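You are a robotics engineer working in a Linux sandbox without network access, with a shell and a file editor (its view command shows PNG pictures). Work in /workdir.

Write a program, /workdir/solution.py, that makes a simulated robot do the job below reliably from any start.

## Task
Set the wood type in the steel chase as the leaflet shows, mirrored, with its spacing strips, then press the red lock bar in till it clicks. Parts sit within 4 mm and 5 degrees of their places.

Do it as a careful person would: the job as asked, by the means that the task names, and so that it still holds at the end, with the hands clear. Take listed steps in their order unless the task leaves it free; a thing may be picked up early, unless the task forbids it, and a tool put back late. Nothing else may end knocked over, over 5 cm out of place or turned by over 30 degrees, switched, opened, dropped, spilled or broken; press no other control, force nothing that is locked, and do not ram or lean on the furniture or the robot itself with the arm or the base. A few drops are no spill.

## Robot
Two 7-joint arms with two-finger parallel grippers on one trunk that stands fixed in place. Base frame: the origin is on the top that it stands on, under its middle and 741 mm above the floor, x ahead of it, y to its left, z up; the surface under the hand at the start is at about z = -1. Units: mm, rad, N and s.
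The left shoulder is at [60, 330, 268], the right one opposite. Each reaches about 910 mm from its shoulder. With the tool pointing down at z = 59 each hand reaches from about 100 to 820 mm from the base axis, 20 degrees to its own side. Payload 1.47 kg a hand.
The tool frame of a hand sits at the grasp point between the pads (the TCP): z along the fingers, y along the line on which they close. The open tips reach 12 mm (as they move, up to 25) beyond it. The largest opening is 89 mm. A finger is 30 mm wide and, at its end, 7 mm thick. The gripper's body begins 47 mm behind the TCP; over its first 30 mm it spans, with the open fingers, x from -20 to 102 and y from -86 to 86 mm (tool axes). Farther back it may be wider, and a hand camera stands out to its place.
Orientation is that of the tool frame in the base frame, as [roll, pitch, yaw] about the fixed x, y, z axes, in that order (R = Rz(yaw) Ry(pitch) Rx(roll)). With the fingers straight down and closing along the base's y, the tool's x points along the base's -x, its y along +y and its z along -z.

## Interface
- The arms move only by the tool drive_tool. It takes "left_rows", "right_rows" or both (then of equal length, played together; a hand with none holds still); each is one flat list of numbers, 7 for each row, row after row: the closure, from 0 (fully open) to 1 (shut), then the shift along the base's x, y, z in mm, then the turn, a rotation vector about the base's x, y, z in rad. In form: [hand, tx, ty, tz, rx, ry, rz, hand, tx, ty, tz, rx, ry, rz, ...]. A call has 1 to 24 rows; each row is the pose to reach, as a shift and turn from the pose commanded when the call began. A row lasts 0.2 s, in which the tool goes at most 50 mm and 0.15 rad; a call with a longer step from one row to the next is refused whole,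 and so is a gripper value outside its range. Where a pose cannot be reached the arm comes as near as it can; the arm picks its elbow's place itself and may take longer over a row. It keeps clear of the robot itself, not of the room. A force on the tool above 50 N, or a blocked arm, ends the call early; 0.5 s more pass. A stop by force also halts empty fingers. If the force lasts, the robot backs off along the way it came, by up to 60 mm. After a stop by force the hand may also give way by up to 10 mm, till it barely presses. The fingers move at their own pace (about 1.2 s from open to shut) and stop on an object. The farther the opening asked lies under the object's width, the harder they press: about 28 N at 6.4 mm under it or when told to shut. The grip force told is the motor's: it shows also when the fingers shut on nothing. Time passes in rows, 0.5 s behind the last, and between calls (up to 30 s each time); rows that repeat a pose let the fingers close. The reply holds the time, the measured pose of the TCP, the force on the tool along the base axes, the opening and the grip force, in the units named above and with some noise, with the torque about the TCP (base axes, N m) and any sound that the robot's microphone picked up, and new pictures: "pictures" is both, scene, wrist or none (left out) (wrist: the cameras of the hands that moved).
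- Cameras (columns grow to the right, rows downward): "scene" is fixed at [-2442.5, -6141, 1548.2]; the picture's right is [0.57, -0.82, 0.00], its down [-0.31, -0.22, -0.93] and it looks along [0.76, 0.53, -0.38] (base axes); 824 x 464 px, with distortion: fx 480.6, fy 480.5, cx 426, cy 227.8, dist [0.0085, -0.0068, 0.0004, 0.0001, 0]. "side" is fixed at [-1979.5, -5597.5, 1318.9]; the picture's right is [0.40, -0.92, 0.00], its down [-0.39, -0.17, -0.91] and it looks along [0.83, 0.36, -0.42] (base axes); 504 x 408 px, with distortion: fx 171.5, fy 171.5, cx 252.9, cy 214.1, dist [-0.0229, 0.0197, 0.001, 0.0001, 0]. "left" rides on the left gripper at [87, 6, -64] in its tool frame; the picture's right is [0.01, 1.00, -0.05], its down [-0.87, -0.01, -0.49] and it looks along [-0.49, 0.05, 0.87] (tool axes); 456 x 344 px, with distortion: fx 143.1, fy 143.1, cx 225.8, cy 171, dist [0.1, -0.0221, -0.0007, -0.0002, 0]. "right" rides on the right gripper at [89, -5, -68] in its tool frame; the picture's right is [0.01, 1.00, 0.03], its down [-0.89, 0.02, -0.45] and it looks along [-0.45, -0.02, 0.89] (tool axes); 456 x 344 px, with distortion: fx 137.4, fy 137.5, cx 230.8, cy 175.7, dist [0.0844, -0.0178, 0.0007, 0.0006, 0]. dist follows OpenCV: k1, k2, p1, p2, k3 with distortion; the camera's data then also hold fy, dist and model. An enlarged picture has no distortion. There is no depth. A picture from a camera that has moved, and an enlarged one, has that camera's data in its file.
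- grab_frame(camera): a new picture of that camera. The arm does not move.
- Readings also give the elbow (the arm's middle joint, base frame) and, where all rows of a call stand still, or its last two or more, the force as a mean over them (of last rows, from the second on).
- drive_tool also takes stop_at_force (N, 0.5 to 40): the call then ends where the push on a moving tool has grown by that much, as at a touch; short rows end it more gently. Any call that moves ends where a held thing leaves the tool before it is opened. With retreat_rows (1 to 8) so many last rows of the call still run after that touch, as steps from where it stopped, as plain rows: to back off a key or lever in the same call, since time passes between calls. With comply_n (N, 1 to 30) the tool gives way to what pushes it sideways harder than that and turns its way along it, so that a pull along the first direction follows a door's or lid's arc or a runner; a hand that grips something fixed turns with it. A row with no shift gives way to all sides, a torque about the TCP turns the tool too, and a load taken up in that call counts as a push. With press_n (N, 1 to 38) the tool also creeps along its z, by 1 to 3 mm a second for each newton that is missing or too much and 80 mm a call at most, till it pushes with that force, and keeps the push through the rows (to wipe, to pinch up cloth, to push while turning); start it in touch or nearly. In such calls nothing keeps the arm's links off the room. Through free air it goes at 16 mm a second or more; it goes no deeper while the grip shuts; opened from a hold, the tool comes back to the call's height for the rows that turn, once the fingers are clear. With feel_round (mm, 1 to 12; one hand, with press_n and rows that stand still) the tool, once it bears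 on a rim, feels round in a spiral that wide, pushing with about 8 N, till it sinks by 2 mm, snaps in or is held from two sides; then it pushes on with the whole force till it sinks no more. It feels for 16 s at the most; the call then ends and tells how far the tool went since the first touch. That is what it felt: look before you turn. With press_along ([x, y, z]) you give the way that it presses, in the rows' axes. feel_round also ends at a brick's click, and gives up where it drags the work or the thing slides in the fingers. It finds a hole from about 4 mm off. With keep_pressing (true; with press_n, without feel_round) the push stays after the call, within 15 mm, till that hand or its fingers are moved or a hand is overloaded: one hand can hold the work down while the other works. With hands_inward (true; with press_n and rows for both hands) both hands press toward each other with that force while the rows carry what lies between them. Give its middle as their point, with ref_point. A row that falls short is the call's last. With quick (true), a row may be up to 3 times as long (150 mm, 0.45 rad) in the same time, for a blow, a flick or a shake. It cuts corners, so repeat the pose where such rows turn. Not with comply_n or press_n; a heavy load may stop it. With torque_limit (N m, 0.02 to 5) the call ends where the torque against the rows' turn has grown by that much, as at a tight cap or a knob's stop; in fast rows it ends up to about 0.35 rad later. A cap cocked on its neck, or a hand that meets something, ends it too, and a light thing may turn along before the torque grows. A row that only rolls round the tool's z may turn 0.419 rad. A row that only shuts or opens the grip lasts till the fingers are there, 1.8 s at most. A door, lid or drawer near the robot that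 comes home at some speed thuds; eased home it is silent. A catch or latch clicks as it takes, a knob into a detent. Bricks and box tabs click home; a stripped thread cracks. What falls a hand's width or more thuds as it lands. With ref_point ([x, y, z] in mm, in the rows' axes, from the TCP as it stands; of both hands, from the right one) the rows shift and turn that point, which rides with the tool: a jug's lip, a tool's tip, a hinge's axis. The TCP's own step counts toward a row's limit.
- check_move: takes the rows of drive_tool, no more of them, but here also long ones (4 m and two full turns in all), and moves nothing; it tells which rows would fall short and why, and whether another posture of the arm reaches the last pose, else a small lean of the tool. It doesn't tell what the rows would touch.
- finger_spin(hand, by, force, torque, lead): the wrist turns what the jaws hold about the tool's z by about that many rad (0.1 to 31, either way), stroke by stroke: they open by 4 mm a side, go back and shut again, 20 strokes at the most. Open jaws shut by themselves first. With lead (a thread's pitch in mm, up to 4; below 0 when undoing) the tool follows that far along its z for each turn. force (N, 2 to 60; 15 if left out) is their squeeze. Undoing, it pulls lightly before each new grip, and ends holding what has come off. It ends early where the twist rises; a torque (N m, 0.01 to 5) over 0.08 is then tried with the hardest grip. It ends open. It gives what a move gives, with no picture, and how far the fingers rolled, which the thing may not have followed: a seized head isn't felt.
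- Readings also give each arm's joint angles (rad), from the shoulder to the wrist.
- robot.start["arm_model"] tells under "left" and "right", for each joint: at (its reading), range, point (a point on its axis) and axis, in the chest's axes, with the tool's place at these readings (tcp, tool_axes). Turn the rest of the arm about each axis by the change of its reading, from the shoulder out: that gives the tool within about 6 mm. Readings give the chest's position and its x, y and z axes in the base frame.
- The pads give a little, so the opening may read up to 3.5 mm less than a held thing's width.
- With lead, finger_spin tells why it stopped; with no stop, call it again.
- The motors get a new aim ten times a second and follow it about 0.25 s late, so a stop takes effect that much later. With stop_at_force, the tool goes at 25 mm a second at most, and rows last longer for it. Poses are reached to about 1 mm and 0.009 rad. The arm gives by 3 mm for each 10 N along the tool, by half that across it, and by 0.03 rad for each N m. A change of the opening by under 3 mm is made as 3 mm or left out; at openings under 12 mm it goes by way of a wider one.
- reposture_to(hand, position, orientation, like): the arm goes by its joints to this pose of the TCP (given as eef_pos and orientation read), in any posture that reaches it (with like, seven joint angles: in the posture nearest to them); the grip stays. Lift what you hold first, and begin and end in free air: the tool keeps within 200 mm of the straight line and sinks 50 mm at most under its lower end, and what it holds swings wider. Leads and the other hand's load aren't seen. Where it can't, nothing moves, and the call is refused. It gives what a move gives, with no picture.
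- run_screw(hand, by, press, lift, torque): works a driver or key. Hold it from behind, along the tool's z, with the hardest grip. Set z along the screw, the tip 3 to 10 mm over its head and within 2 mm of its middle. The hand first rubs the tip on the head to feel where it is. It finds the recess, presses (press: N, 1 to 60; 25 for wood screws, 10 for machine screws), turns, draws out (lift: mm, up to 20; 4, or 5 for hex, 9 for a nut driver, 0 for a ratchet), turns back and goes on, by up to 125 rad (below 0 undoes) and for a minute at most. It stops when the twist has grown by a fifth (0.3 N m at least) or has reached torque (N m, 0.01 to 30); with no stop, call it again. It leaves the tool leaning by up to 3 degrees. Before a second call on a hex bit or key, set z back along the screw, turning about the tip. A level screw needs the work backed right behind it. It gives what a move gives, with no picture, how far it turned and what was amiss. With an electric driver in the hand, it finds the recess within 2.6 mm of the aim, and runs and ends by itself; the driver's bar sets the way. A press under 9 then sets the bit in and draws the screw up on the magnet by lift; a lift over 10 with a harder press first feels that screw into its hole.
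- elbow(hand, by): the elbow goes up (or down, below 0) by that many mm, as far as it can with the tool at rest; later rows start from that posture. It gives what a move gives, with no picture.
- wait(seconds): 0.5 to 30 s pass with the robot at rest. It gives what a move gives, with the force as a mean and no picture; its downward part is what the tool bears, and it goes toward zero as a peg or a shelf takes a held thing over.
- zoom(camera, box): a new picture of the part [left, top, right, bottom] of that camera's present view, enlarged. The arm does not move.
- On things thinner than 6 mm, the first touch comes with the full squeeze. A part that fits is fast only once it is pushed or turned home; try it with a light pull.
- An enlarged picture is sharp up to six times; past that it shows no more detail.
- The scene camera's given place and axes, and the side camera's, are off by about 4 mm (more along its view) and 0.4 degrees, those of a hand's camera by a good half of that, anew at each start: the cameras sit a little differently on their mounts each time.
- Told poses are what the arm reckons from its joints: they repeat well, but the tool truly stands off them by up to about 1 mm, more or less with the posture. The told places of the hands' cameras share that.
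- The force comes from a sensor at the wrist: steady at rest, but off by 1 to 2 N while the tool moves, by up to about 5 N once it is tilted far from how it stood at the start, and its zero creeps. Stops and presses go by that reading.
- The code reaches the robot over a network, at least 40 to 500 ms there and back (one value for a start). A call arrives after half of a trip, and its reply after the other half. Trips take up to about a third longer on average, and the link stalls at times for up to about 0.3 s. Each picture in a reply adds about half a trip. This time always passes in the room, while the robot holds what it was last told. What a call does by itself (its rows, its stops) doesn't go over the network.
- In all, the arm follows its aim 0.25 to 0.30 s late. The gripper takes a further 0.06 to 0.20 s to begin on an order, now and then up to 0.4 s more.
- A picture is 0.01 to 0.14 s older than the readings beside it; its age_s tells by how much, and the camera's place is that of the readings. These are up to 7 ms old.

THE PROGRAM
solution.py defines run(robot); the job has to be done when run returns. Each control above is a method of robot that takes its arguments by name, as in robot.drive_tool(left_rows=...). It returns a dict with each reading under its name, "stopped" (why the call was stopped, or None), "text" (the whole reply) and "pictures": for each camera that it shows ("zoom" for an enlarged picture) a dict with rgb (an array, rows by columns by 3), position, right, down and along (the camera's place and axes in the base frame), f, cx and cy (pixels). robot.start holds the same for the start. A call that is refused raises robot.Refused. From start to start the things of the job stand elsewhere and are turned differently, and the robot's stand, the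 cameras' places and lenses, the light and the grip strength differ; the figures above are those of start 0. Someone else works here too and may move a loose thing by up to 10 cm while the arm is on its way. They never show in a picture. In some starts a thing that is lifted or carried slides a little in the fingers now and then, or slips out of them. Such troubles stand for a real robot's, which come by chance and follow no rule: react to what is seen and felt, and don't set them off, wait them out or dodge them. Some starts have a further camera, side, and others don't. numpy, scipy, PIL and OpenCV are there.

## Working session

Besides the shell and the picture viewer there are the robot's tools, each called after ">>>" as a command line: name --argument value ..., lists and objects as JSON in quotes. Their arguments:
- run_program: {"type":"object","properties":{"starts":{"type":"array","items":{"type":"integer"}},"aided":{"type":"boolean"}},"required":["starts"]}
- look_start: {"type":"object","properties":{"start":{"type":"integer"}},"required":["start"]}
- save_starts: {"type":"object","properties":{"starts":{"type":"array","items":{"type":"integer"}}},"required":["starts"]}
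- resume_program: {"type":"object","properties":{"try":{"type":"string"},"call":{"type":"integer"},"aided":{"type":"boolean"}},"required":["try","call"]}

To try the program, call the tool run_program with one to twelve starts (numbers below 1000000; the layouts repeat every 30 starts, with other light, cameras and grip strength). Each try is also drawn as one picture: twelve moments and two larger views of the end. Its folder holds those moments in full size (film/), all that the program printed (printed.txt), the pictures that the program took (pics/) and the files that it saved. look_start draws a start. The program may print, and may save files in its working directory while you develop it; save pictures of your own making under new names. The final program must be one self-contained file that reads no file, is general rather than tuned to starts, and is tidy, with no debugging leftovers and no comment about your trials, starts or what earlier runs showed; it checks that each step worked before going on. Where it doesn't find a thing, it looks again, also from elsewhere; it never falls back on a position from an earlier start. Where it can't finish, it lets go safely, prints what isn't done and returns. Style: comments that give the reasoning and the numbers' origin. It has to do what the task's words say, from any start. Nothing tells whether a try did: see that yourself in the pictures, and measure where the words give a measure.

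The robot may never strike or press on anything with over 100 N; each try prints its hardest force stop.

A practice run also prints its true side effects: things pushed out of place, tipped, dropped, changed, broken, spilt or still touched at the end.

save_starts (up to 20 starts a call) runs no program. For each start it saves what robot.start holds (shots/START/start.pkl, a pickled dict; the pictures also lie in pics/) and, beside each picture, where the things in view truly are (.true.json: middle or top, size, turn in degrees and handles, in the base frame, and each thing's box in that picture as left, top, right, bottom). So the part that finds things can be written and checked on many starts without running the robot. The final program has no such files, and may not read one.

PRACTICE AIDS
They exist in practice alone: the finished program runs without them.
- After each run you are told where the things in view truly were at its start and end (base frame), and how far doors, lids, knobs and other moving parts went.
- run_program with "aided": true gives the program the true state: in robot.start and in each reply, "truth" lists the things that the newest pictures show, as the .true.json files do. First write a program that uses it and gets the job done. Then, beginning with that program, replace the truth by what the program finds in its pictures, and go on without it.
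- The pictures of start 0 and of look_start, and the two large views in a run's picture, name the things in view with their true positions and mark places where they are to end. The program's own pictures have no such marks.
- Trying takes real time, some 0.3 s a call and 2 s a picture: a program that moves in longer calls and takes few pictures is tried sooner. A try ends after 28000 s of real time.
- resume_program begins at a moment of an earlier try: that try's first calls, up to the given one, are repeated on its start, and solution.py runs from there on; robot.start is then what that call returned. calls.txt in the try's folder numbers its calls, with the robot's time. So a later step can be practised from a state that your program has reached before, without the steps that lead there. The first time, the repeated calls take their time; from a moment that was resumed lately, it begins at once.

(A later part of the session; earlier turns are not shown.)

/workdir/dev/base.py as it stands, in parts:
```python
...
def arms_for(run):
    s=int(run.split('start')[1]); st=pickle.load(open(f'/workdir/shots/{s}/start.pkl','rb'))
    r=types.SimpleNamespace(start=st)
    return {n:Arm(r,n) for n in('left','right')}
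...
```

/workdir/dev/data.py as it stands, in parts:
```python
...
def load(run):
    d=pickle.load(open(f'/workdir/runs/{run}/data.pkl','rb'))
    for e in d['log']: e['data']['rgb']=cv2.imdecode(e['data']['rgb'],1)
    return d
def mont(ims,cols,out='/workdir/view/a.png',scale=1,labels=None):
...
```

```bash
cd /workdir && cat src/30_vision.py src/40_arm.py
```

```text
# --------------------------------------------------------------------------------------
# Pictures, and fitting a thing's outlines to them
# --------------------------------------------------------------------------------------

def camera_pose(data):
    matrix = pose(*data["position"])
    axes = np.array([data["right"], data["down"], data["along"]]).T
    matrix[:3, :3] = Rotation.from_matrix(axes).as_matrix()
    return matrix


class Picture:
    """Enlarged tiles taken from one place, joined and white-balanced."""

    def __init__(self, tiles, arm):
        self.arm = arm
        self.told = camera_pose(tiles[-1])
        self.hand = hand_boxes(self.told @ inv(arm.mount), arm.gap)
        self.f = max(tile["f"] for tile in tiles)
        centres = [np.array([tile["cx"], tile["cy"]]) * self.f / tile["f"] for tile in tiles]
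        self.centre = np.max(centres, 0)
        size = np.max([np.array(tile["rgb"].shape[1::-1]) * self.f / tile["f"] - centre
                       for tile, centre in zip(tiles, centres)], 0) + self.centre
        size = tuple(np.round(size).astype(int).tolist())
        self.rgb = np.full((size[1], size[0], 3), np.nan, np.float32)
        for tile, centre in zip(tiles, centres):
            warp = np.c_[np.eye(2) * self.f / tile["f"], self.centre - centre]
            rgb = cv2.warpAffine(tile["rgb"].astype(np.float32), warp, size, borderValue=(np.nan,) * 3)
            new, old = np.isfinite(rgb[..., 0]), np.isfinite(self.rgb[..., 0])
            if (new & old).sum() > 100:  # each tile has an exposure of its own
                rgb *= (self.rgb[new & old].mean(0) + 1) / (rgb[new & old].mean(0) + 1)
            self.rgb[new] = rgb[new]
        # Table, chase, paper and robot are all grey, and they fill most of any picture.
        pixels = self.rgb[::4, ::4].reshape(-1, 3) + 1
        grey = pixels[(pixels.max(1) < 1.45 * pixels.min(1)) & (pixels.min(1) > 30) & (pixels.max(1) < 250)]
        if len(grey) > 100:
            self.rgb /= np.median(grey / grey.mean(1, keepdims=True), 0)

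    @property
    def camera(self):
        return self.told @ self.arm.mount_error

    def project(self, points):
        """Pixels of points, and the pixels that a millimetre takes there."""
        seen = apply(inv(self.camera), points)
        scale = self.f / np.maximum(seen[..., 2], 1.0)
        return seen[..., :2] * scale[..., None] + self.centre, scale

    def sample(self, pixels):
        """Colours at a grid of pixels; not a number outside the picture."""
        pixels = np.clip(pixels, -9, 9000).astype(np.float32)
        return cv2.remap(self.rgb, pixels, None, cv2.INTER_LINEAR, borderValue=(np.nan,) * 3)

    def colours(self, points):
        return self.sample(self.project(points)[0])


class Edges:
    """Where a picture shows the outlines of a thing that lies near a guessed pose."""

    def __init__(self, picture, outline, where, reach, blockers=()):
        self.picture = picture
        eye = picture.camera[:3, 3]
        # The outline of something raised runs along its foot where its wall faces the
        # camera, and along its top elsewhere.
        facing = ((apply(inv(where), eye) - outline.foot) * outline.outward).sum(1) > 0
        points = np.where(facing[:, None], outline.foot, outline.top)
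        pixels, scale = picture.project(apply(where, points))
        along = picture.project(apply(where, points + 0.3 * outline.along))[0] - pixels
        along /= norm(along, axis=1, keepdims=True) + 1e-9
        across = along[:, ::-1] * [1, -1]
        outward = picture.project(apply(where, points + 0.3 * outline.outward))[0] - pixels
        across *= np.sign((outward * across).sum(1, keepdims=True))

        spacing = np.maximum(reach * scale, 2.5) / 8
        line = pixels[:, None] + (np.arange(-12, 13) * spacing[:, None])[..., None] * across[:, None]
        width = (np.maximum(0.5 * scale, 0.7)[:, None] * along)[:, None]
        rgb = np.mean([picture.sample(line + k * width) for k in (-1, -0.5, 0, 0.5, 1)], 0)
        seen = np.isfinite(rgb).all((1, 2)) & ~hidden(eye, apply(where, points), [*blockers, *picture.hand])
        rgb = np.nan_to_num(rgb)
        profile = (rgb * outline.tint[:, None]).sum(2) / (rgb.mean((1, 2))[:, None] + 15)
        fall = cv2.filter2D(profile, -1, np.array([[0.5, 0.5, 0, -0.5, -0.5]]))[:, 2:-2]
        fall = np.where(outline.either_way[:, None], np.abs(fall), fall)
        steps, rows = np.arange(-10, 11), np.arange(len(points))[:, None]
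        peak = 2 + np.argmax((fall * (1 - (steps / 12) ** 2))[:, 2:-2], 1)[:, None]
        near = peak + np.arange(-2, 3)
        weight = np.maximum(fall[rows, near] - 0.5 * fall[rows, peak], 1e-9)
        offset = (weight * steps[near]).sum(1) / weight.sum(1) * spacing
        # Samples closer than the blur see only a part of an edge's contrast.
        strong = fall[rows, peak][:, 0] > 0.07 * np.minimum(spacing, 1)

        found = seen & strong
        self.count = seen.sum()
        self.groups, self.group_counts = outline.group[found], np.bincount(outline.group[seen], minlength=8)
        self.points, self.scale, self.across = points[found], scale[found], across[found]
        self.marks = (pixels + offset[:, None] * across)[found]

    def misses(self, where):
        """How far, in mm, the outline at this pose runs from the edges that were found."""
        pixels = self.picture.project(apply(where, self.points))[0]
        return ((pixels - self.marks) * self.across).sum(1) / self.scale

    def hits(self, where):
        return np.abs(self.misses(where)) < np.maximum(0.6, 0.9 / self.scale)


def adjust(pictures, outline, poses_for, spread, reaches, blockers=()):
    """Fit unknowns, each expected within its spread of zero, so that the outline at the
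    poses poses_for(unknowns) lies on the edges of the pictures. The search for edges
    narrows through reaches (mm); stray edges are weighted down."""
    spread = np.array(spread, float)
    x = np.zeros(len(spread))
    for reach in reaches:
        edges = [Edges(picture, outline, where, reach, blockers)
                 for picture, where in zip(pictures, poses_for(x * spread))]

        def misses(y):
            return np.concatenate([e.misses(where) for e, where in zip(edges, poses_for(y * spread))])

        base = misses(x)
        slopes = np.array([(misses(x + 0.01 * unit) - base) / 0.01 for unit in np.eye(len(x))]).T
        step = np.zeros(len(x))
        for width in (1, 0.5, 0.3, 0.2):
            weight = 4 / (1 + ((base + slopes @ step) / (width * reach)) ** 2)
            normal = slopes.T * weight
            step = np.linalg.solve(normal @ slopes + np.eye(len(x)), -normal @ base - x)
        x += step
    return x * spread, edges


FLAT = (5, 5, 0, 0, 0, 0.1)  # spreads of shift and turn for a thing that lies on a known level


class Fit:
    """The pose of a thing from pictures. score is the share of its visible outline that
    lies on an edge, weakest the same for the worst of its features, and seen the share
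    of its outline that is in view."""

    def __init__(self, pictures, outline, guess, spread=FLAT, reaches=(5, 3, 1.5), blockers=()):
        self.change, edges = adjust(pictures, outline, lambda x: [guess @ pose(*x)] * len(pictures),
                                    spread, reaches, blockers)
        self.where = guess @ pose(*self.change)
        hits = sum(np.bincount(e.groups[e.hits(self.where)], minlength=8) for e in edges)
        counts = sum(e.group_counts for e in edges)
        self.hits, self.counts = hits, counts
        self.score = hits.sum() / max(counts.sum(), 20)
        self.weakest = (hits / np.maximum(counts, 1))[counts >= 5].min(initial=self.score)
        self.seen = counts.sum() / len(pictures) / len(outline.top)


# --------------------------------------------------------------------------------------
# The arms
# --------------------------------------------------------------------------------------

# From robot.start["arm_model"] with all readings turned back to zero: the joints turn
# about z, y, z, y, z, y, z, and these are the steps from each joint to the next.
LINKS = np.array([[0, 0, 0], [0, 0, 0], [52.5, 0, 293], [-77.5, 0, 342.5], [0, 0, 0],
                  [-76, 0, 97], [0, 0, 149.8]])
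JOINT_MARGIN = np.array([0.3, 0.3, 0.3, 0.04, 0.3, 0.3, 0.13])  # at a limit the elbow drops
FULL_GAP = 89.0
PAD_HALF = 15.0


def tip_reach(gap):
    """How far the fingertips stand beyond the TCP: they swing on 55 mm links, from
    12 mm when open to 25 mm."""
    return np.sqrt(55.0 ** 2 - (gap / 2 - 9.0) ** 2) - 30.0


def hand_boxes(tool, gap):
    """Pads, finger backs, knuckles and body (measured with the other hand's camera)."""
    tip, y = tip_reach(gap), gap / 2
    solids = [box(tool, (-27, -52, -160), (27, 52, -42))]
    for s in (-1, 1):
        solids += [box(tool, (-16, s * (y - 0.5), tip - 42), (16, s * (y + 7), tip + 1)),
                   box(tool, (-10, s * y, tip - 42), (10, s * (y + 13), tip - 6)),
                   box(tool, (-15, s * (y - 8), -50), (15, s * (y + 25), tip - 38)),
                   box(tool, (-9, s * y, -70), (9, s * (y + 48), tip - 50))]
    return solids


def hand_balls(gap):
    """The hand as balls (x, y, z, radius) in the tool frame, for keeping it clear."""
    tip, y = tip_reach(gap), gap / 2
    balls = [(91, 0, -87, 24), (55, 0, -115, 15), (-42, 0, -96, 22), (-42, 0, -117, 22),
             (0, 0, -165, 40), (0, 0, -210, 40), (0, 0, -255, 42)]
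    for s in (-1, 1):
        balls += [(0, s * 25, -72, 32), (0, s * 14, -120, 38), (0, s * (y + 34), tip - 74, 15),
                  (0, s * (y + 20), tip - 58, 12), (0, s * (y + 7), tip - 44, 12)]
        balls += [(x, s * (y + 3), tip - z, 3.2) for x in (-12, -4, 4, 12) for z in (3.2, 18, 34)]
        balls += [(x, s * (y + 9), tip - z, 3.2) for x in (-6, 6) for z in (10, 22)]
    return np.array(balls, float)


class Arm:
    """One arm: its readings, kinematics, camera and plain moves."""

    def __init__(self, robot, name):
        self.robot, self.name = robot, name
        start = robot.start
        model = start["arm_model"][name]
        self.shoulder = np.add(model["point"][0], start["chest position"])
        self.side = np.sign(self.shoulder[1])
        self.sense = np.ones(7)  # one arm counts its z joints the other way round
        self.sense[::2] = np.sign(model["axis"][0][2])
        self.low = np.array(model["range"])[:, 0] + JOINT_MARGIN
        self.high = np.array(model["range"])[:, 1] - JOINT_MARGIN
        self.read(start)
        self.aim = self.tool  # the commanded pose, from which drive_tool's rows count
        self.closure = 0.0
        self.lens = start["pictures"][name]
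        self.mount = inv(self.tool) @ camera_pose(self.lens)
        self.mount_error = np.eye(4)
        self.table = 0.0  # the table's height as this arm reckons it
        self.held = None  # the part in the fingers
        self.hold = None  # its pose in the tool frame

    def read(self, reply):
        self.tool = pose(*reply[self.name + "_eef_pos"])
        self.tool[:3, :3] = Rotation.from_euler("xyz", reply[self.name + "_orientation"]).as_matrix()
        self.joints = np.array(reply[self.name + "_joint angles"]) * self.sense
        self.gap = reply[self.name + "_finger_gap"]
        self.squeeze = reply[self.name + "_finger_force"]
        self.force = np.array(reply[self.name + "_ft_force"])
        return reply

    # Kinematics, for many postures at once.

    def chain(self, joints):
        """The tool poses, and the origins and axes of the seven links."""
        turn, origin = np.eye(3), np.tile(self.shoulder, (len(joints), 1))
        origins, turns = [], []
        for i, link in enumerate(LINKS):
            turn = turn @ Rotation.from_rotvec(joints[:, [i]] * np.eye(3)[2 - i % 2]).as_matrix()
            origins.append(origin)
            turns.append(turn)
            origin = origin + turn @ link
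        tools = np.tile(np.eye(4), (len(joints), 1, 1))
        tools[:, :3, :3], tools[:, :3, 3] = turn * [-1, -1, 1], origin
        return tools, origins, turns

    def solve(self, tools):
        """Elbow-up postures for tool poses, and which of the poses they reach."""
        tools = np.array(tools).reshape(-1, 4, 4)
        wrist = tools[:, :3, 3] - tools[:, :3, 2] * LINKS[5:, 2].sum() - self.shoulder
        joints = np.tile([0, 0.1, 0, 2.2, 0, 0.85, 0], (len(tools), 1))
        joints[:, 0] = np.arctan2(wrist[:, 1], wrist[:, 0])
        joints[:, 6] = wrap(joints[:, 0] - np.arctan2(tools[:, 1, 0], tools[:, 0, 0]))
        free = np.array([1, 1, 0, 1, 1, 1, 1])  # the third joint at zero keeps the elbow up
        for _ in range(16):
            now, origins, turns = self.chain(joints)
            miss = np.hstack([(tools - now)[:, :3, 3] / 300, rotvec(tools @ inv(now))])
            if np.abs(miss).max() < 1e-4:
                break
            axes = [turns[i][:, :, 2 - i % 2] for i in range(7)]
            jacobian = free * np.stack([np.hstack([np.cross(a, now[:, :3, 3] - o) / 300, a])
                                        for a, o in zip(axes, origins)], 2)
            across = jacobian.transpose(0, 2, 1)
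            step = (across @ np.linalg.solve(jacobian @ across + 1e-5 * np.eye(6), miss[..., None]))[..., 0]
            joints += step / np.maximum(1, np.abs(step).max(1, keepdims=True) / 0.4)
        joints[:, 6] = wrap(joints[:, 6])
        # The elbow is straight at 0.4 rad and the wrist at 0: stay clear of both.
        good = (np.abs(miss).max(1) < 1e-3) & (joints[:, 3] > 0.7) & (joints[:, 5] > 0.2)
        return joints, good & (joints > self.low).all(1) & (joints < self.high).all(1)

    def balls(self, joints, gap):
        """The arm and hand in these postures as ball centres and radii; the first five
        are the shoulder and upper arm."""
        tools, origins, turns = self.chain(joints)
        links = [(0, 0, 0, 0, 55), (0, 0, -80, 0, 52), (1, 0, -80, 70, 48), (1, 0, -40, 140, 55),
                 (2, 10, 0, 210, 55), (3, 0, 0, 0, 85), (3, -50, 0, 90, 80), (3, -77, 0, 180, 50),
                 (3, -77, 0, 260, 60), (4, 0, 0, 0, 65)]
        hand = hand_balls(gap)
        centres = np.stack([origins[i] + turns[i] @ at for i, *at, _ in links], 1)
        in_hand = hand[:, :3] @ tools[:, :3, :3].transpose(0, 2, 1) + tools[:, None, :3, 3]
        return np.hstack([centres, in_hand]), np.r_[[link[-1] for link in links], hand[:, 3]]

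    def polar(self, tool):
        """A pose as (bearing, radius, height, spin, lean about two axes) round the shoulder.
        Straight lines in these numbers go round the arm's own foot and never take the
        last joint through its stop."""
        x, y = tool[:2, 3] - self.shoulder[:2]
        bearing = np.arctan2(y, x)
        local = pose(rz=-bearing) @ tool
        axis = np.cross([0, 0, -1], local[:3, 2])
        lean = axis / (norm(axis) + 1e-12) * lean_of(local)
        spin = yaw_of(pose(0, 0, 0, *-lean) @ local)
        last_joint = self.solve(tool)[0][0, 6]
        spin = wrap(spin + last_joint) - last_joint
        return np.array([bearing, np.hypot(x, y), tool[2, 3], spin, lean[0], lean[1]])

    def from_polar(self, bearing, radius, height, spin=0.0, lean_x=0.0, lean_y=0.0):
        return (pose(*self.shoulder[:2], rz=bearing) @ pose(radius, 0, height, lean_x, lean_y)
                @ pose(rz=spin) @ DOWN)

    def sweep(self, corners):
        """Poses at most 20 mm and 0.12 rad apart along straight lines between polar poses."""
        tools = []
        for a, b in zip(corners, corners[1:]):
            d = b - a
            length = norm([d[0] * max(a[1], b[1]), d[1], d[2]])
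            count = int(max(length / 20, norm([d[0] + d[3], d[4], d[5]]) / 0.12)) + 1
            tools += [self.from_polar(*(a + d * (i + 1) / count)) for i in range(count)]
        return np.array(tools)

    # Moves.

    def drive(self, *goals, step=25.0, **options):
        """Go through poses in straight lines, step mm to a row. Returns the last reply;
        after a stop the remaining rows are left out."""
        tools, last = [], self.aim
        for goal in goals:
            shift, turn = goal[:3, 3] - last[:3, 3], rotvec(goal @ inv(last))
            count = int(max(norm(shift) / step, norm(turn) / min(0.14, step / 80))) + 1
            for share in np.arange(1, count + 1) / count:
                tools.append(pose(0, 0, 0, *turn * share) @ last)
                tools[-1][:3, 3] = last[:3, 3] + shift * share
            last = goal
        while tools:
            rows = []
            for tool in tools[:24]:
                turn = rotvec(tool @ inv(self.aim))
                if norm(turn) > 2.9:  # a rotation vector flips over at half a turn
                    break
                rows.append([self.closure, *(tool[:3, 3] - self.aim[:3, 3]), *turn])
            reply = self.read(self.robot.drive_tool(
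                **{self.name + "_rows": np.ravel(rows).tolist()}, **options))
            self.aim, tools = tools[len(rows) - 1], tools[len(rows):]
            miss = inv(self.aim) @ self.tool
            if reply["stopped"] or "press_n" in options:
                self.aim = self.tool
                break
            if norm(miss[:3, 3]) > 8 or norm(rotvec(miss)) > 0.05:
                self.aim = self.tool
                raise Trouble(f"the {self.name} arm fell short of a pose")
        return reply

    def reposture(self, tool):
        """Go by the joints to a pose, in the elbow-up posture."""
        joints = self.solve(tool)[0][0]
        try:
            reply = self.read(self.robot.reposture_to(
                hand=self.name, position=tool[:3, 3].tolist(), like=(joints * self.sense).tolist(),
                orientation=Rotation.from_matrix(tool[:3, :3]).as_euler("xyz").tolist()))
        except self.robot.Refused:
            return False
        self.aim = self.tool if reply["stopped"] else tool
        return not reply["stopped"]

    def set_gap(self, gap):
        closure = float(np.clip(1 - gap / FULL_GAP, 0, 1))
        if abs(closure - self.closure) > 0.01:
            self.closure = closure
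            self.drive(self.aim, self.aim)

    def zoom(self, low, high):
        """An enlarged picture of the view between two corners, given as x / z and y / z in
        the camera's axes."""
        lens = self.lens
        height, width = lens["rgb"].shape[:2]
        corners = np.clip([low, high], -1.7, 1.7)
        square = np.minimum((corners ** 2).sum(1, keepdims=True), 3)
        corners = corners * (1 + lens["dist"][0] * square + lens["dist"][1] * square ** 2)
        corners = corners * lens["f"] + [lens["cx"], lens["cy"]]
        size = np.array([width, height])
        half = np.clip((corners[1] - corners[0]) / 2, size / 12, size / 2)  # sharp up to six times
        middle = np.clip(corners.mean(0), half, size - half)
        reply = self.robot.zoom(camera=self.name, box=np.r_[middle - half, middle + half].tolist())
        return Picture(reply["pictures"]["zoom"], self)

    def look_at(self, points):
        """An enlarged picture that holds these points."""
        seen = apply(inv(self.tool @ self.mount), points)
        seen = seen[:, :2] / np.maximum(seen[:, 2:], 10)
        return self.zoom(seen.min(0), seen.max(0))
```

```bash
cd /workdir && for f in dev/base.py dev/data.py dev/mont.py dev/collect2.py dev/trace.py; do echo "#### $f"; cat $f; done; ls -la /tmp/maps.pkl
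```

```text
#### dev/base.py
import sys,glob,types
sys.path.insert(0,'/workdir/dev')
from data import *
for f in sorted(glob.glob('/workdir/src/*.py')): exec(compile(open(f).read(),f,'exec'))
np.set_printoptions(suppress=True,precision=2,linewidth=200)
def arms_for(run):
    s=int(run.split('start')[1]); st=pickle.load(open(f'/workdir/shots/{s}/start.pkl','rb'))
    r=types.SimpleNamespace(start=st)
    return {n:Arm(r,n) for n in('left','right')}
def tpose(t): return pose(t['centre'][0],t['centre'][1],t['foot_top_z'][0],rz=np.radians(t['yaw']))
def draw(pic,outline,where,scale=1,im=None,blockers=(),reach=1.5):
    if im is None: im=cv2.resize(np.clip(np.nan_to_num(pic.rgb)*1.3,0,255).astype(np.uint8),None,fx=scale,fy=scale,interpolation=cv2.INTER_CUBIC)
    e=Edges(pic,outline,where,reach,blockers)
    eye=apply(inv(where),pic.camera[:3,3]);fc=((eye-outline.foot)*outline.outward).sum(1)>0
    for p in pic.project(apply(where,np.where(fc[:,None],outline.foot,outline.top)))[0]:
        if np.abs(p).max()<5000: cv2.circle(im,tuple(np.round((p+.5)*scale-.5).astype(int).tolist()),1,(255,0,255),-1)
    for p,h in zip(e.marks,e.hits(where)): cv2.circle(im,tuple(np.round((p+.5)*scale-.5).astype(int).tolist()),1,(0,255,0) if h else (255,255,0),-1)
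    return im
#### dev/data.py
import pickle,cv2,numpy as np,json
def load(run):
    d=pickle.load(open(f'/workdir/runs/{run}/data.pkl','rb'))
    for e in d['log']: e['data']['rgb']=cv2.imdecode(e['data']['rgb'],1)
    return d
def mont(ims,cols,out='/workdir/view/a.png',scale=1,labels=None):
    ims=[cv2.resize(np.ascontiguousarray(i),None,fx=scale,fy=scale,interpolation=cv2.INTER_AREA if scale<1 else cv2.INTER_CUBIC) for i in ims]
    H=max(i.shape[0] for i in ims);W=max(i.shape[1] for i in ims)
    M=np.zeros(((len(ims)+cols-1)//cols*H,cols*W,3),np.uint8)
    for k,i in enumerate(ims):
        if i.ndim==2: i=np.dstack([i]*3)
        i=np.ascontiguousarray(i)
        if labels: cv2.putText(i,str(labels[k]),(3,12),0,0.4,(255,255,0),1)
        M[k//cols*H:k//cols*H+i.shape[0],k%cols*W:k%cols*W+i.shape[1]]=i
    cv2.imwrite(out,M[...,::-1])
#### dev/mont.py
import sys,cv2,numpy as np
# usage: mont.py out cols scale rot files...
out,cols,scale,rot=sys.argv[1],int(sys.argv[2]),float(sys.argv[3]),int(sys.argv[4])
ims=[]
for f in sys.argv[5:]:
    im=cv2.imread(f)
    if rot: im=np.ascontiguousarray(im[::-1,::-1])
    im=cv2.resize(im,None,fx=scale,fy=scale,interpolation=cv2.INTER_CUBIC if scale>1 else cv2.INTER_AREA)
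    p=f.split('/')
    cv2.putText(im,(p[1] if len(p)>2 else '')+' '+p[-1][:-4],(3,12),0,0.4,(0,255,255),1)
    ims.append(im)
H=max(i.shape[0] for i in ims);W=max(i.shape[1] for i in ims)
rows=(len(ims)+cols-1)//cols
M=np.zeros((rows*H,cols*W,3),np.uint8)
for k,i in enumerate(ims): M[k//cols*H:k//cols*H+i.shape[0],k%cols*W:k%cols*W+i.shape[1]]=i
cv2.imwrite(out,M)
#### dev/collect2.py
import pickle, json, time
np.set_printoptions(suppress=True,precision=3,linewidth=200)
def camera_pose(data):
    m=np.eye(4); m[:3,:3]=Rotation.from_matrix(np.array([data['right'],data['down'],data['along']]).T).as_matrix(); m[:3,3]=data['position']; return m
LOG=[];TAG=['']
TRUTH={}
class Picture:
    def __init__(s,data,arm):
        d=dict(data); d['rgb']=cv2.imencode('.png',data['rgb'])[1]
        LOG.append(dict(tag=TAG[0],data=d,arm=arm.name,tool=arm.tool,gap=arm.gap,joints=arm.joints))
class Spy:
    def __init__(s,r): s.r=r; s.start=r.start; s.Refused=r.Refused; s.note(r.start)
    def note(s,rep):
        for t in rep.get('truth') or []: TRUTH[(t['name'],tuple(t['centre']))]=t
    def __getattr__(s,n):
        def f(**k):
            rep=getattr(s.r,n)(**k); s.note(rep); return rep
        return f
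def go(arm,tool):
    a,b=arm.polar(arm.aim),arm.polar(tool)
    n=int(max(abs(a[0]-b[0])/1.1,abs(a[1]-b[1])/200))+1
    for i in range(n):
        if not arm.reposture(arm.from_polar(*(a+(b-a)*(i+1)/n))): print('refused',arm.name,a,b)
def run(robot):
    robot=Spy(robot)
    arms=[Arm(robot,'left'),Arm(robot,'right')]
    try:
        for a in arms:
            t=a.aim.copy(); t[2,3]=345; a.drive(t,step=45)
        for a in sorted(arms,key=lambda a:-a.side*a.tool[1,3]):
            go(a,a.from_polar(a.side*1.9,400,345,a.side*np.pi/2))
        for a in arms:
            TAG[0]='survey'
            spin=a.side*np.pi/2
            for b in np.linspace(1.9,-1.1,7)*a.side:
                go(a,a.from_polar(b,380,345,spin))
                a.zoom((-1.05,-.62),(0.05,.24)); a.zoom((-.05,-.62),(1.05,.24))
            ch=[t for t in TRUTH.values() if t['name']=='steel chase']
            if ch:
                TAG[0]='chase'
                c=a.polar(pose(*ch[0]['centre'][:2],110)@DOWN); c[1]=np.clip(c[1],260,620)
                c[3]=spin; go(a,a.from_polar(c[0],min(c[1],380),345,spin))
                for s in (np.array([1,0,-1])*np.sign(spin)*2.1):
                    c[3]=s; go(a,a.from_polar(*c))
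                    a.zoom((-.85,-.8),(.85,.45))
                go(a,a.from_polar(c[0],300,345,0))
            go(a,a.from_polar(a.side*1.9,400,345,spin))
    finally:
        pickle.dump(dict(log=LOG,truth=list(TRUTH.values())),open('data.pkl','wb'))
#### dev/trace.py
from base import *
ims=[];lab=[];maps={}
for run in('008_start9','008_start18'):
    d=load(run);A=arms_for(run)
    for e in d['log']:
        if e['tag'][:3]!='top': continue
        t=json.loads(e['tag'][4:])
        if t['size'][2]!=23: continue
        pic=Picture([e['data']],A[e['arm']]);w=t['size'][0]/2;star='star' in t['name']
        o=Outline((rectangle(-w,-21,w,21),0,21,GREY if star else WOOD,[0,1,2,3]))
        f=Fit([pic],o,tpose(t),(5,5,3,0,0,.1),(6,4,2,1,.7))
        print(t['name'],f.change,round(f.score,2),f.hits)
        s=10;X,Y=np.meshgrid((np.arange(480)-239.5)/s,(239.5-np.arange(480))/s)
        rgb=pic.colours(apply(f.where,np.stack([X,Y,0*X+23],-1)))
        maps.setdefault(t['name'],[]).append(rgb)
        ims.append(np.clip(np.nan_to_num(rgb)*1.4,0,255).astype(np.uint8));lab.append(t['name'])
mont(ims,8,scale=.42,labels=lab)
pickle.dump(maps,open('/tmp/maps.pkl','wb'))
-rw-r--r-- 1 agent agent 58062126 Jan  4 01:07 /tmp/maps.pkl
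```

```bash
cd /workdir/dev && cp /tmp/maps.pkl /workdir/dev/maps.pkl && cat > trace2.py <<'EOF'
from base import *
maps=pickle.load(open('maps.pkl','rb'))
ims=[];lab=[]
for name,L in maps.items():
    print(name,len(L))
    for rgb in L:
        ims.append(np.clip(np.nan_to_num(rgb)*1.4,0,255).astype(np.uint8));lab.append(name)
mont(ims,7,scale=.45,labels=lab)
EOF
python trace2.py
```

```text
wood letter u 2
wood letter r 4
wood letter y 2
wood letter w 2
wood letter e 2
wood letter k 2
star block 2
wood letter t 2
wood letter a 2
wood letter c 1
```

View /workdir/view/a.png

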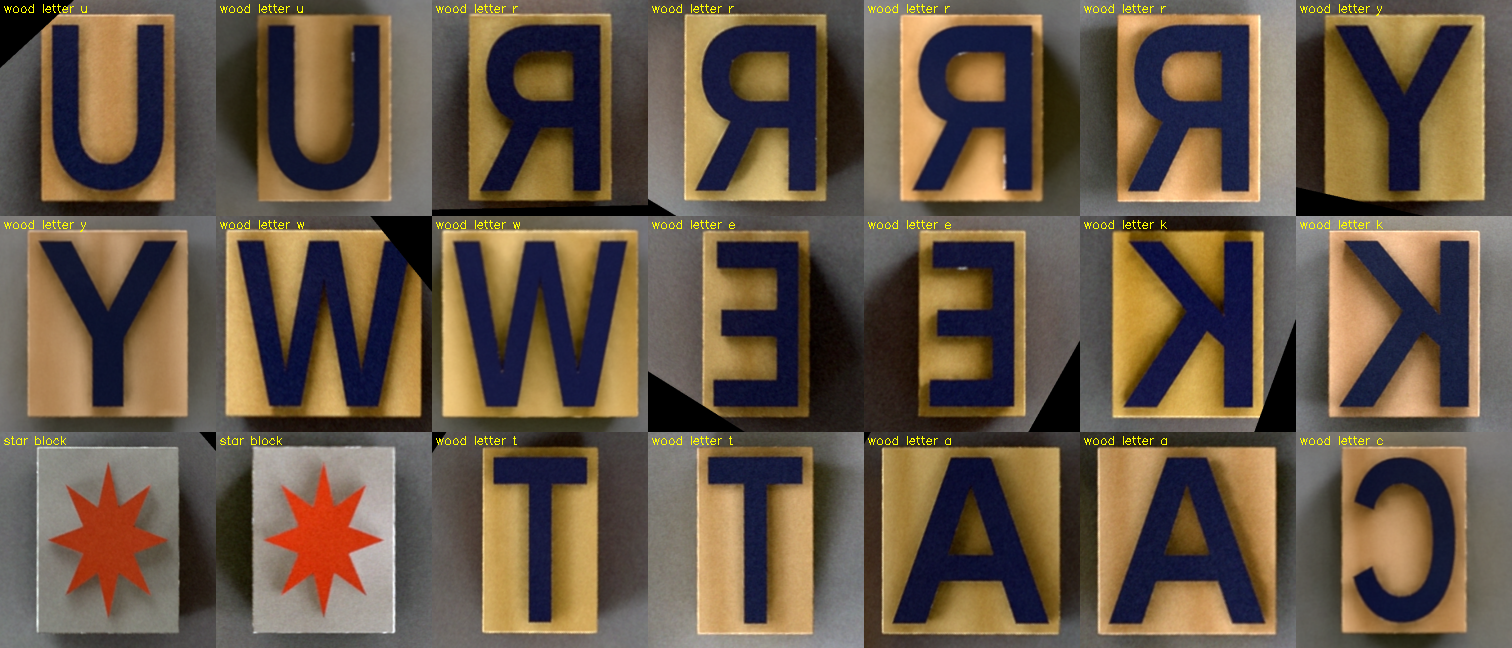

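```bash
cd /workdir/dev && cat > trace2.py <<'EOF'
from base import *
maps=pickle.load(open('maps.pkl','rb'))
for name,L in maps.items():
    for rgb in L:
        rgb=np.nan_to_num(rgb,nan=100)
        v=(rgb[...,0]-rgb[...,1]) if 'star' in name else rgb[...,2]-rgb[...,0]
        v=cv2.GaussianBlur(v,(0,0),1.5)
        c=v[60:420,130:350]; th=(np.percentile(c,95)+np.percentile(c,25 if 'star' in name else 20))/2
        m=(v>th).astype(np.uint8)
        w={'c':28,'u':30,'r':32,'y':36,'w':44,'e':24,'k':34 if 'star' not in name else 32,'a':40,'t':26}[name[-1]]
        mask=np.zeros_like(m); mask[240-200:240+200,240-w*5+12:240+w*5-12]=1
        cs,_=cv2.findContours(m*mask,cv2.RETR_LIST,cv2.CHAIN_APPROX_NONE)
        for c in cs:
            if cv2.contourArea(c)<1500: continue
            p=cv2.approxPolyDP(c,2.5,True)[:,0]
            print(name,' '.join(f'{(x-239.5)/10:.1f},{(239.5-y)/10:.1f}' for x,y in p))
EOF
python trace2.py
```

```text
wood letter u -12.1,18.2 -12.3,17.8 -12.3,-4.8 -11.7,-9.6 -10.2,-12.8 -7.8,-15.8 -5.8,-17.1 -3.5,-17.9 2.1,-18.4 4.2,-17.9 7.0,-16.8 8.8,-15.3 10.4,-13.1 12.2,-8.0 12.4,-4.2 12.2,18.1 11.6,18.4 7.8,18.4 6.7,17.9 6.3,-7.0 5.3,-9.6 4.2,-11.1 2.2,-12.2 -0.5,-12.4 -2.1,-12.2 -4.0,-10.9 -6.0,-7.7 -6.5,-4.5 -6.7,18.1 -8.0,18.4
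wood letter u -12.2,18.1 -12.6,15.1 -12.4,-5.5 -11.8,-9.2 -10.4,-12.6 -8.9,-14.7 -6.8,-16.4 -2.9,-18.1 2.1,-18.2 6.8,-16.8 9.4,-14.4 11.3,-10.9 12.1,-8.1 12.2,17.9 11.3,18.4 7.0,18.4 6.5,17.9 6.2,12.2 6.5,-2.4 6.0,-7.2 5.2,-9.6 3.8,-11.2 2.0,-12.2 -0.3,-12.3 -2.9,-11.8 -4.2,-10.8 -5.5,-8.9 -6.2,-6.8 -6.7,-0.2 -6.7,17.8 -7.2,18.2
wood letter r -5.0,10.2 -3.8,11.6 -1.6,12.3 5.5,12.6 6.8,12.2 7.2,11.4 7.5,8.2 7.2,2.0 6.0,1.6 -1.6,1.6 -3.9,2.4 -5.8,5.2 -5.8,8.2
wood letter r -7.0,17.1 -9.6,14.9 -10.8,12.8 -11.7,10.2 -11.8,6.2 -11.2,3.0 -10.2,0.7 -8.1,-1.8 -6.3,-3.0 -6.3,-3.8 -7.5,-7.0 -12.9,-18.2 -7.8,-18.4 -6.7,-18.1 -0.5,-5.8 0.5,-4.7 5.5,-4.5 7.0,-4.8 7.5,-18.1 8.6,-18.4 13.2,-18.1 13.2,18.1 12.8,18.4 -2.5,18.4
wood letter r -5.0,10.4 -3.5,11.8 -1.9,12.3 3.0,12.6 7.0,12.2 7.5,7.7 7.2,1.9 5.3,1.4 -0.8,1.4 -3.5,2.2 -5.0,3.8 -5.8,5.8 -5.8,8.4
wood letter r -6.8,17.1 -8.8,15.8 -10.6,13.7 -11.7,10.4 -11.9,7.0 -11.4,3.6 -10.3,1.1 -8.2,-1.4 -6.2,-2.6 -5.8,-3.4 -13.1,-17.9 -12.6,-18.2 -6.8,-18.1 -0.1,-5.0 0.6,-4.5 5.8,-4.3 6.8,-4.5 7.2,-5.0 7.5,-17.9 8.8,-18.4 12.9,-18.2 13.3,-16.9 13.4,15.1 13.2,17.9 12.2,18.4 -2.5,18.4
wood letter r -4.8,10.7 -3.5,11.6 -0.8,12.3 6.8,12.2 7.3,10.6 7.2,1.9 6.5,1.4 1.9,1.4 -1.4,1.4 -3.5,2.1 -5.2,4.0 -5.8,6.0 -5.7,8.8
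wood letter r -7.5,16.6 -9.4,15.1 -11.1,12.2 -11.8,9.2 -11.8,6.2 -11.2,3.5 -10.1,0.8 -8.6,-1.1 -6.2,-2.6 -5.8,-3.5 -12.7,-17.4 -12.7,-17.9 -11.9,-18.2 -6.8,-18.1 -0.1,-5.2 0.8,-4.5 6.8,-4.5 7.2,-5.3 7.5,-17.8 8.4,-18.2 12.9,-18.1 13.3,-17.4 13.2,17.9 12.8,18.2 -2.5,18.2 -4.8,17.9
wood letter r -5.0,10.6 -3.4,11.9 -1.2,12.6 7.2,12.3 7.5,8.8 7.3,1.9 7.0,1.6 -1.4,1.4 -3.8,2.4 -4.8,3.5 -5.8,6.0 -5.8,8.4
wood letter r -7.5,16.9 -9.6,15.2 -11.1,12.8 -11.8,9.2 -11.8,5.8 -11.2,3.0 -10.1,0.6 -8.6,-1.2 -5.8,-3.4 -12.4,-16.4 -12.9,-18.2 -6.8,-18.4 -0.1,-5.0 0.5,-4.5 7.0,-4.5 7.3,-5.0 7.7,-18.1 8.1,-18.4 13.2,-18.4 13.4,-17.9 13.4,17.9 13.1,18.4 -2.8,18.4 -5.5,17.8
wood letter y -14.6,18.1 -14.8,17.9 -14.6,16.9 -3.5,-3.2 -3.4,-17.9 -2.6,-18.4 3.0,-18.2 3.5,-17.8 3.5,-3.4 14.1,16.1 14.8,17.9 14.3,18.2 8.8,18.2 8.2,17.9 1.1,4.8 -0.1,3.6 -7.8,17.6 -8.8,18.2
wood letter y -14.8,18.2 -14.8,17.6 -3.5,-3.5 -3.4,-17.8 -3.1,-18.1 -2.2,-18.4 3.0,-18.2 3.4,-17.9 3.6,-3.1 13.6,14.8 14.9,18.1 14.7,18.4 8.2,18.2 1.2,5.0 -0.1,3.4 -8.0,17.9 -8.7,18.4
wood letter w 20.8,19.9 13.8,19.9 14.7,18.6 13.4,17.9 9.8,-2.5 8.3,-8.8 7.8,-7.3 3.8,15.6 3.0,18.2 -2.8,18.4 -3.2,17.9 -8.4,-8.2 -9.1,-7.2 -13.4,17.9 -14.8,18.4 -18.9,18.1 -11.8,-17.9 -6.2,-18.4 -5.0,-17.6 -2.4,-3.0 -0.1,6.7 1.4,2.2 5.0,-17.6 5.5,-18.1 10.9,-18.4 12.1,-17.9 18.4,13.1 18.8,13.4 20.8,11.3
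wood letter w -18.9,18.1 -18.6,15.2 -11.9,-17.9 -10.6,-18.4 -5.5,-18.2 -5.0,-17.8 -1.4,1.6 0.1,7.5 0.8,5.0 5.3,-18.1 6.2,-18.4 11.8,-18.1 15.7,-0.5 19.1,18.1 18.4,18.4 14.4,18.4 13.4,17.6 9.9,-1.8 8.4,-7.7 7.0,-3.0 3.0,18.1 -2.8,18.2 -3.4,17.6 -8.3,-7.5 -8.9,-6.8 -10.1,-1.8 -13.3,17.6 -13.9,18.2
wood letter e -8.2,18.1 -8.6,17.8 -8.7,14.3 -8.6,13.1 -8.2,12.6 3.5,12.3 4.5,11.8 4.8,9.2 4.5,3.5 3.8,3.0 -7.2,3.0 -7.7,1.6 -7.7,-2.0 -7.2,-2.5 4.0,-3.0 4.5,-4.0 4.8,-9.4 4.5,-12.1 4.2,-12.4 -9.2,-12.7 -9.3,-17.8 -8.2,-18.4 8.9,-18.4 9.4,-17.4 9.7,10.9 9.3,17.6 8.8,18.1 7.5,18.2
wood letter e -8.2,18.1 -8.8,16.4 -8.8,13.2 -8.3,12.6 -2.6,12.1 -0.6,12.3 3.8,12.2 4.2,11.8 4.3,3.8 3.9,3.4 -7.2,3.0 -7.8,1.6 -7.8,-2.4 -7.2,-2.8 4.0,-3.0 4.5,-4.2 4.3,-11.6 3.9,-12.1 1.2,-12.4 -9.1,-12.7 -9.4,-13.6 -9.4,-17.9 -9.1,-18.4 8.8,-18.2 9.2,-17.9 9.3,-13.7 9.2,17.9 8.4,18.2
wood letter k -12.4,18.4 -12.7,17.9 -2.8,6.0 -0.8,2.5 -3.2,-1.8 -13.2,-16.4 -13.9,-18.2 -7.0,-18.4 3.6,-2.4 4.5,-1.9 8.1,-5.5 8.2,-18.2 14.1,-18.4 14.3,-17.9 14.2,18.1 10.8,18.4 8.2,18.1 8.0,6.0 7.0,3.9 4.5,6.0 -5.8,18.1
wood letter k -12.8,18.4 -12.4,17.4 -1.6,4.5 -0.6,2.5 -13.9,-18.1 -11.2,-18.4 -6.8,-18.2 2.5,-4.2 4.5,-2.0 8.0,-5.2 8.2,-18.1 10.7,-18.4 14.2,-18.2 14.2,18.2 8.3,18.4 8.2,18.1 8.1,5.7 7.7,2.5 -5.8,18.2
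star block -0.1,16.4 -2.4,7.5 -9.1,11.8 -5.7,3.1 -6.3,2.5 -12.2,0.5 -12.8,-0.1 -5.8,-3.1 -8.9,-11.7 -8.4,-11.7 -2.5,-7.7 -1.9,-8.6 -0.2,-16.1 0.1,-16.6 1.9,-8.8 2.5,-7.7 8.8,-11.8 9.2,-11.8 5.8,-3.1 12.2,-0.6 12.9,0.1 6.8,2.5 5.8,3.4 9.2,11.8 8.8,11.8 3.5,8.0 2.5,7.7 0.3,16.1
star block -0.1,16.1 -2.5,7.7 -3.0,7.7 -9.1,11.7 -5.8,3.0 -12.8,-0.1 -5.8,-3.1 -9.2,-11.8 -2.6,-7.7 -2.0,-8.4 -0.5,-15.6 0.1,-16.1 2.2,-7.7 3.1,-7.8 8.8,-11.6 5.5,-3.2 6.2,-2.6 12.7,-0.1 5.7,3.0 8.8,11.6 2.5,7.7 2.0,8.1 0.3,15.7
wood letter t -9.8,18.4 -10.3,17.2 -10.2,12.8 -9.9,12.6 -3.1,12.4 -2.5,11.8 -2.5,-17.6 -2.0,-18.1 1.9,-18.1 2.5,-17.1 2.8,11.8 3.2,12.3 10.1,12.6 10.4,13.3 10.4,17.9 9.9,18.4 8.6,18.4
wood letter t 9.8,18.4 -9.6,18.4 -10.6,17.9 -10.3,12.6 -3.2,12.4 -2.6,11.8 -2.5,-17.9 -2.0,-18.4 0.7,-18.6 2.2,-18.1 2.5,11.8 4.0,12.3 10.1,12.6 10.3,17.9
wood letter a -0.2,10.9 0.6,9.6 4.5,-2.4 4.2,-3.2 -0.8,-3.4 -4.8,-2.6 -0.8,10.2
wood letter a -4.3,18.1 -5.0,17.4 -17.2,-18.2 -10.4,-18.2 -6.8,-9.3 2.5,-8.9 6.0,-9.1 6.7,-9.4 9.9,-18.2 16.6,-18.4 16.8,-17.2 4.2,17.9 3.9,18.2
wood letter a -0.2,11.6 3.9,0.2 4.5,-2.5 4.0,-3.2 -3.5,-3.4 -4.8,-2.9 -3.0,4.2
wood letter a -4.5,18.1 -17.1,-18.2 -10.6,-18.4 -9.9,-17.6 -7.5,-9.9 -6.8,-9.2 6.2,-9.1 6.8,-9.6 10.2,-18.4 16.4,-18.4 16.9,-17.6 15.9,-14.4 4.2,17.9 3.9,18.2
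wood letter c -1.4,18.2 -3.8,17.9 -5.8,16.9 -8.2,14.8 -9.8,11.9 -10.8,8.7 -7.0,7.0 -5.3,9.8 -3.9,11.4 -1.1,12.4 1.6,12.1 4.2,10.1 6.0,5.8 6.5,1.9 6.3,-3.5 5.3,-7.8 4.0,-10.2 2.9,-11.4 1.6,-12.2 -0.3,-12.6 -1.8,-12.4 -4.0,-11.3 -5.8,-9.2 -7.2,-6.2 -10.6,-8.0 -10.9,-9.1 -9.2,-13.2 -6.8,-16.1 -4.7,-17.6 -0.1,-18.4 2.0,-18.1 4.8,-16.9 7.3,-14.6 8.8,-12.3 10.8,-6.0 11.3,1.1 10.3,8.8 9.4,11.4 8.0,14.2 6.0,16.1 4.0,17.4 1.6,18.1
```

```bash
cd /workdir/dev && cat > t3.py <<'EOF'
from base import *
ims=[];lab=[]
for run in('008_start9','008_start18'):
    d=load(run);A=arms_for(run)
    for e in d['log']:
        k=e['tag'].split(' ')[0]
        if k not in('top','side'): continue
        t=json.loads(e['tag'][len(k)+1:])
        if 'letter' in t['name'] and k=='top': continue
        ims.append(e['data']['rgb']);lab.append(k+' '+t['name'])
        if 'lock' in t['name']: print(t)
mont(ims,6,scale=.6,labels=lab)
print([t for t in d['truth'] if 'chase' in t['name'] or 'leaf' in t['name']  or 'tin' in t['name'] or 'pad' in t['name']])
EOF
python t3.py
```

```text
{'name': 'star block', 'centre': [433.0, -192.0, 8.0], 'size': [32.0, 42.0, 23.0], 'yaw': -22.0, 'tilt': 0, 'foot_top_z': [-3.0, 20.0]}
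{'name': 'star block', 'centre': [433.0, -192.0, 8.0], 'size': [32.0, 42.0, 23.0], 'yaw': -22.0, 'tilt': 0, 'foot_top_z': [-3.0, 20.0]}
{'name': 'star block', 'centre': [433.0, -192.0, 8.0], 'size': [32.0, 42.0, 23.0], 'yaw': -22.0, 'tilt': 0, 'foot_top_z': [-3.0, 20.0]}
{'name': 'star block', 'centre': [433.0, -192.0, 8.0], 'size': [32.0, 42.0, 23.0], 'yaw': -22.0, 'tilt': 0, 'foot_top_z': [-3.0, 20.0]}
{'name': 'lock bar', 'centre': [279.0, -216.0, 7.0], 'size': [158.0, 24.0, 21.0], 'yaw': -7.0, 'tilt': 0, 'foot_top_z': [-3.0, 18.0]}
{'name': 'lock bar', 'centre': [279.0, -216.0, 7.0], 'size': [158.0, 24.0, 21.0], 'yaw': -7.0, 'tilt': 0, 'foot_top_z': [-3.0, 18.0]}
{'name': 'lock bar', 'centre': [279.0, -216.0, 7.0], 'size': [158.0, 24.0, 21.0], 'yaw': -7.0, 'tilt': 0, 'foot_top_z': [-3.0, 18.0]}
{'name': 'lock bar', 'centre': [279.0, -216.0, 7.0], 'size': [158.0, 24.0, 21.0], 'yaw': -7.0, 'tilt': 0, 'foot_top_z': [-3.0, 18.0]}
{'name': 'star block', 'centre': [202.0, -20.0, 3.0], 'size': [32.0, 42.0, 23.0], 'yaw': 140.0, 'tilt': 0, 'foot_top_z': [-9.0, 14.0]}
{'name': 'star block', 'centre': [202.0, -20.0, 3.0], 'size': [32.0, 42.0, 23.0], 'yaw': 140.0, 'tilt': 0, 'foot_top_z': [-9.0, 14.0]}
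{'name': 'star block', 'centre': [202.0, -20.0, 3.0], 'size': [32.0, 42.0, 23.0], 'yaw': 140.0, 'tilt': 0, 'foot_top_z': [-9.0, 14.0]}
{'name': 'star block', 'centre': [202.0, -20.0, 3.0], 'size': [32.0, 42.0, 23.0], 'yaw': 140.0, 'tilt': 0, 'foot_top_z': [-9.0, 14.0]}
{'name': 'lock bar', 'centre': [306.0, -346.0, 2.0], 'size': [158.0, 24.0, 21.0], 'yaw': 70.0, 'tilt': 0, 'foot_top_z': [-9.0, 12.0]}
{'name': 'lock bar', 'centre': [306.0, -346.0, 2.0], 'size': [158.0, 24.0, 21.0], 'yaw': 70.0, 'tilt': 0, 'foot_top_z': [-9.0, 12.0]}
{'name': 'lock bar', 'centre': [306.0, -346.0, 2.0], 'size': [158.0, 24.0, 21.0], 'yaw': 70.0, 'tilt': 0, 'foot_top_z': [-9.0, 12.0]}
{'name': 'lock bar', 'centre': [306.0, -346.0, 2.0], 'size': [158.0, 24.0, 21.0], 'yaw': 70.0, 'tilt': 0, 'foot_top_z': [-9.0, 12.0]}
[{'name': 'steel chase', 'centre': [352.0, 122.0, -1.0], 'size': [212.0, 182.0, 16.0], 'yaw': -92.0, 'tilt': 0, 'foot_top_z': [-9.0, 7.0]}, {'name': 'leaflet', 'centre': [661.0, 105.0, 124.0], 'size': [420.0, 193.0, 265.0], 'yaw': -95.0, 'tilt': 0, 'foot_top_z': [-9.0, 256.0]}, {'name': 'red poster ink tin', 'centre': [658.0, 483.0, 21.0], 'size': [82.0, 82.0, 60.0], 'yaw': -117.0, 'tilt': 0, 'foot_top_z': [-9.0, 51.0]}, {'name': 'proof pad', 'centre': [579.0, -358.0, -3.0], 'size': [210.0, 148.0, 12.0], 'yaw': -43.0, 'tilt': 0, 'foot_top_z': [-9.0, 3.0]}]
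```

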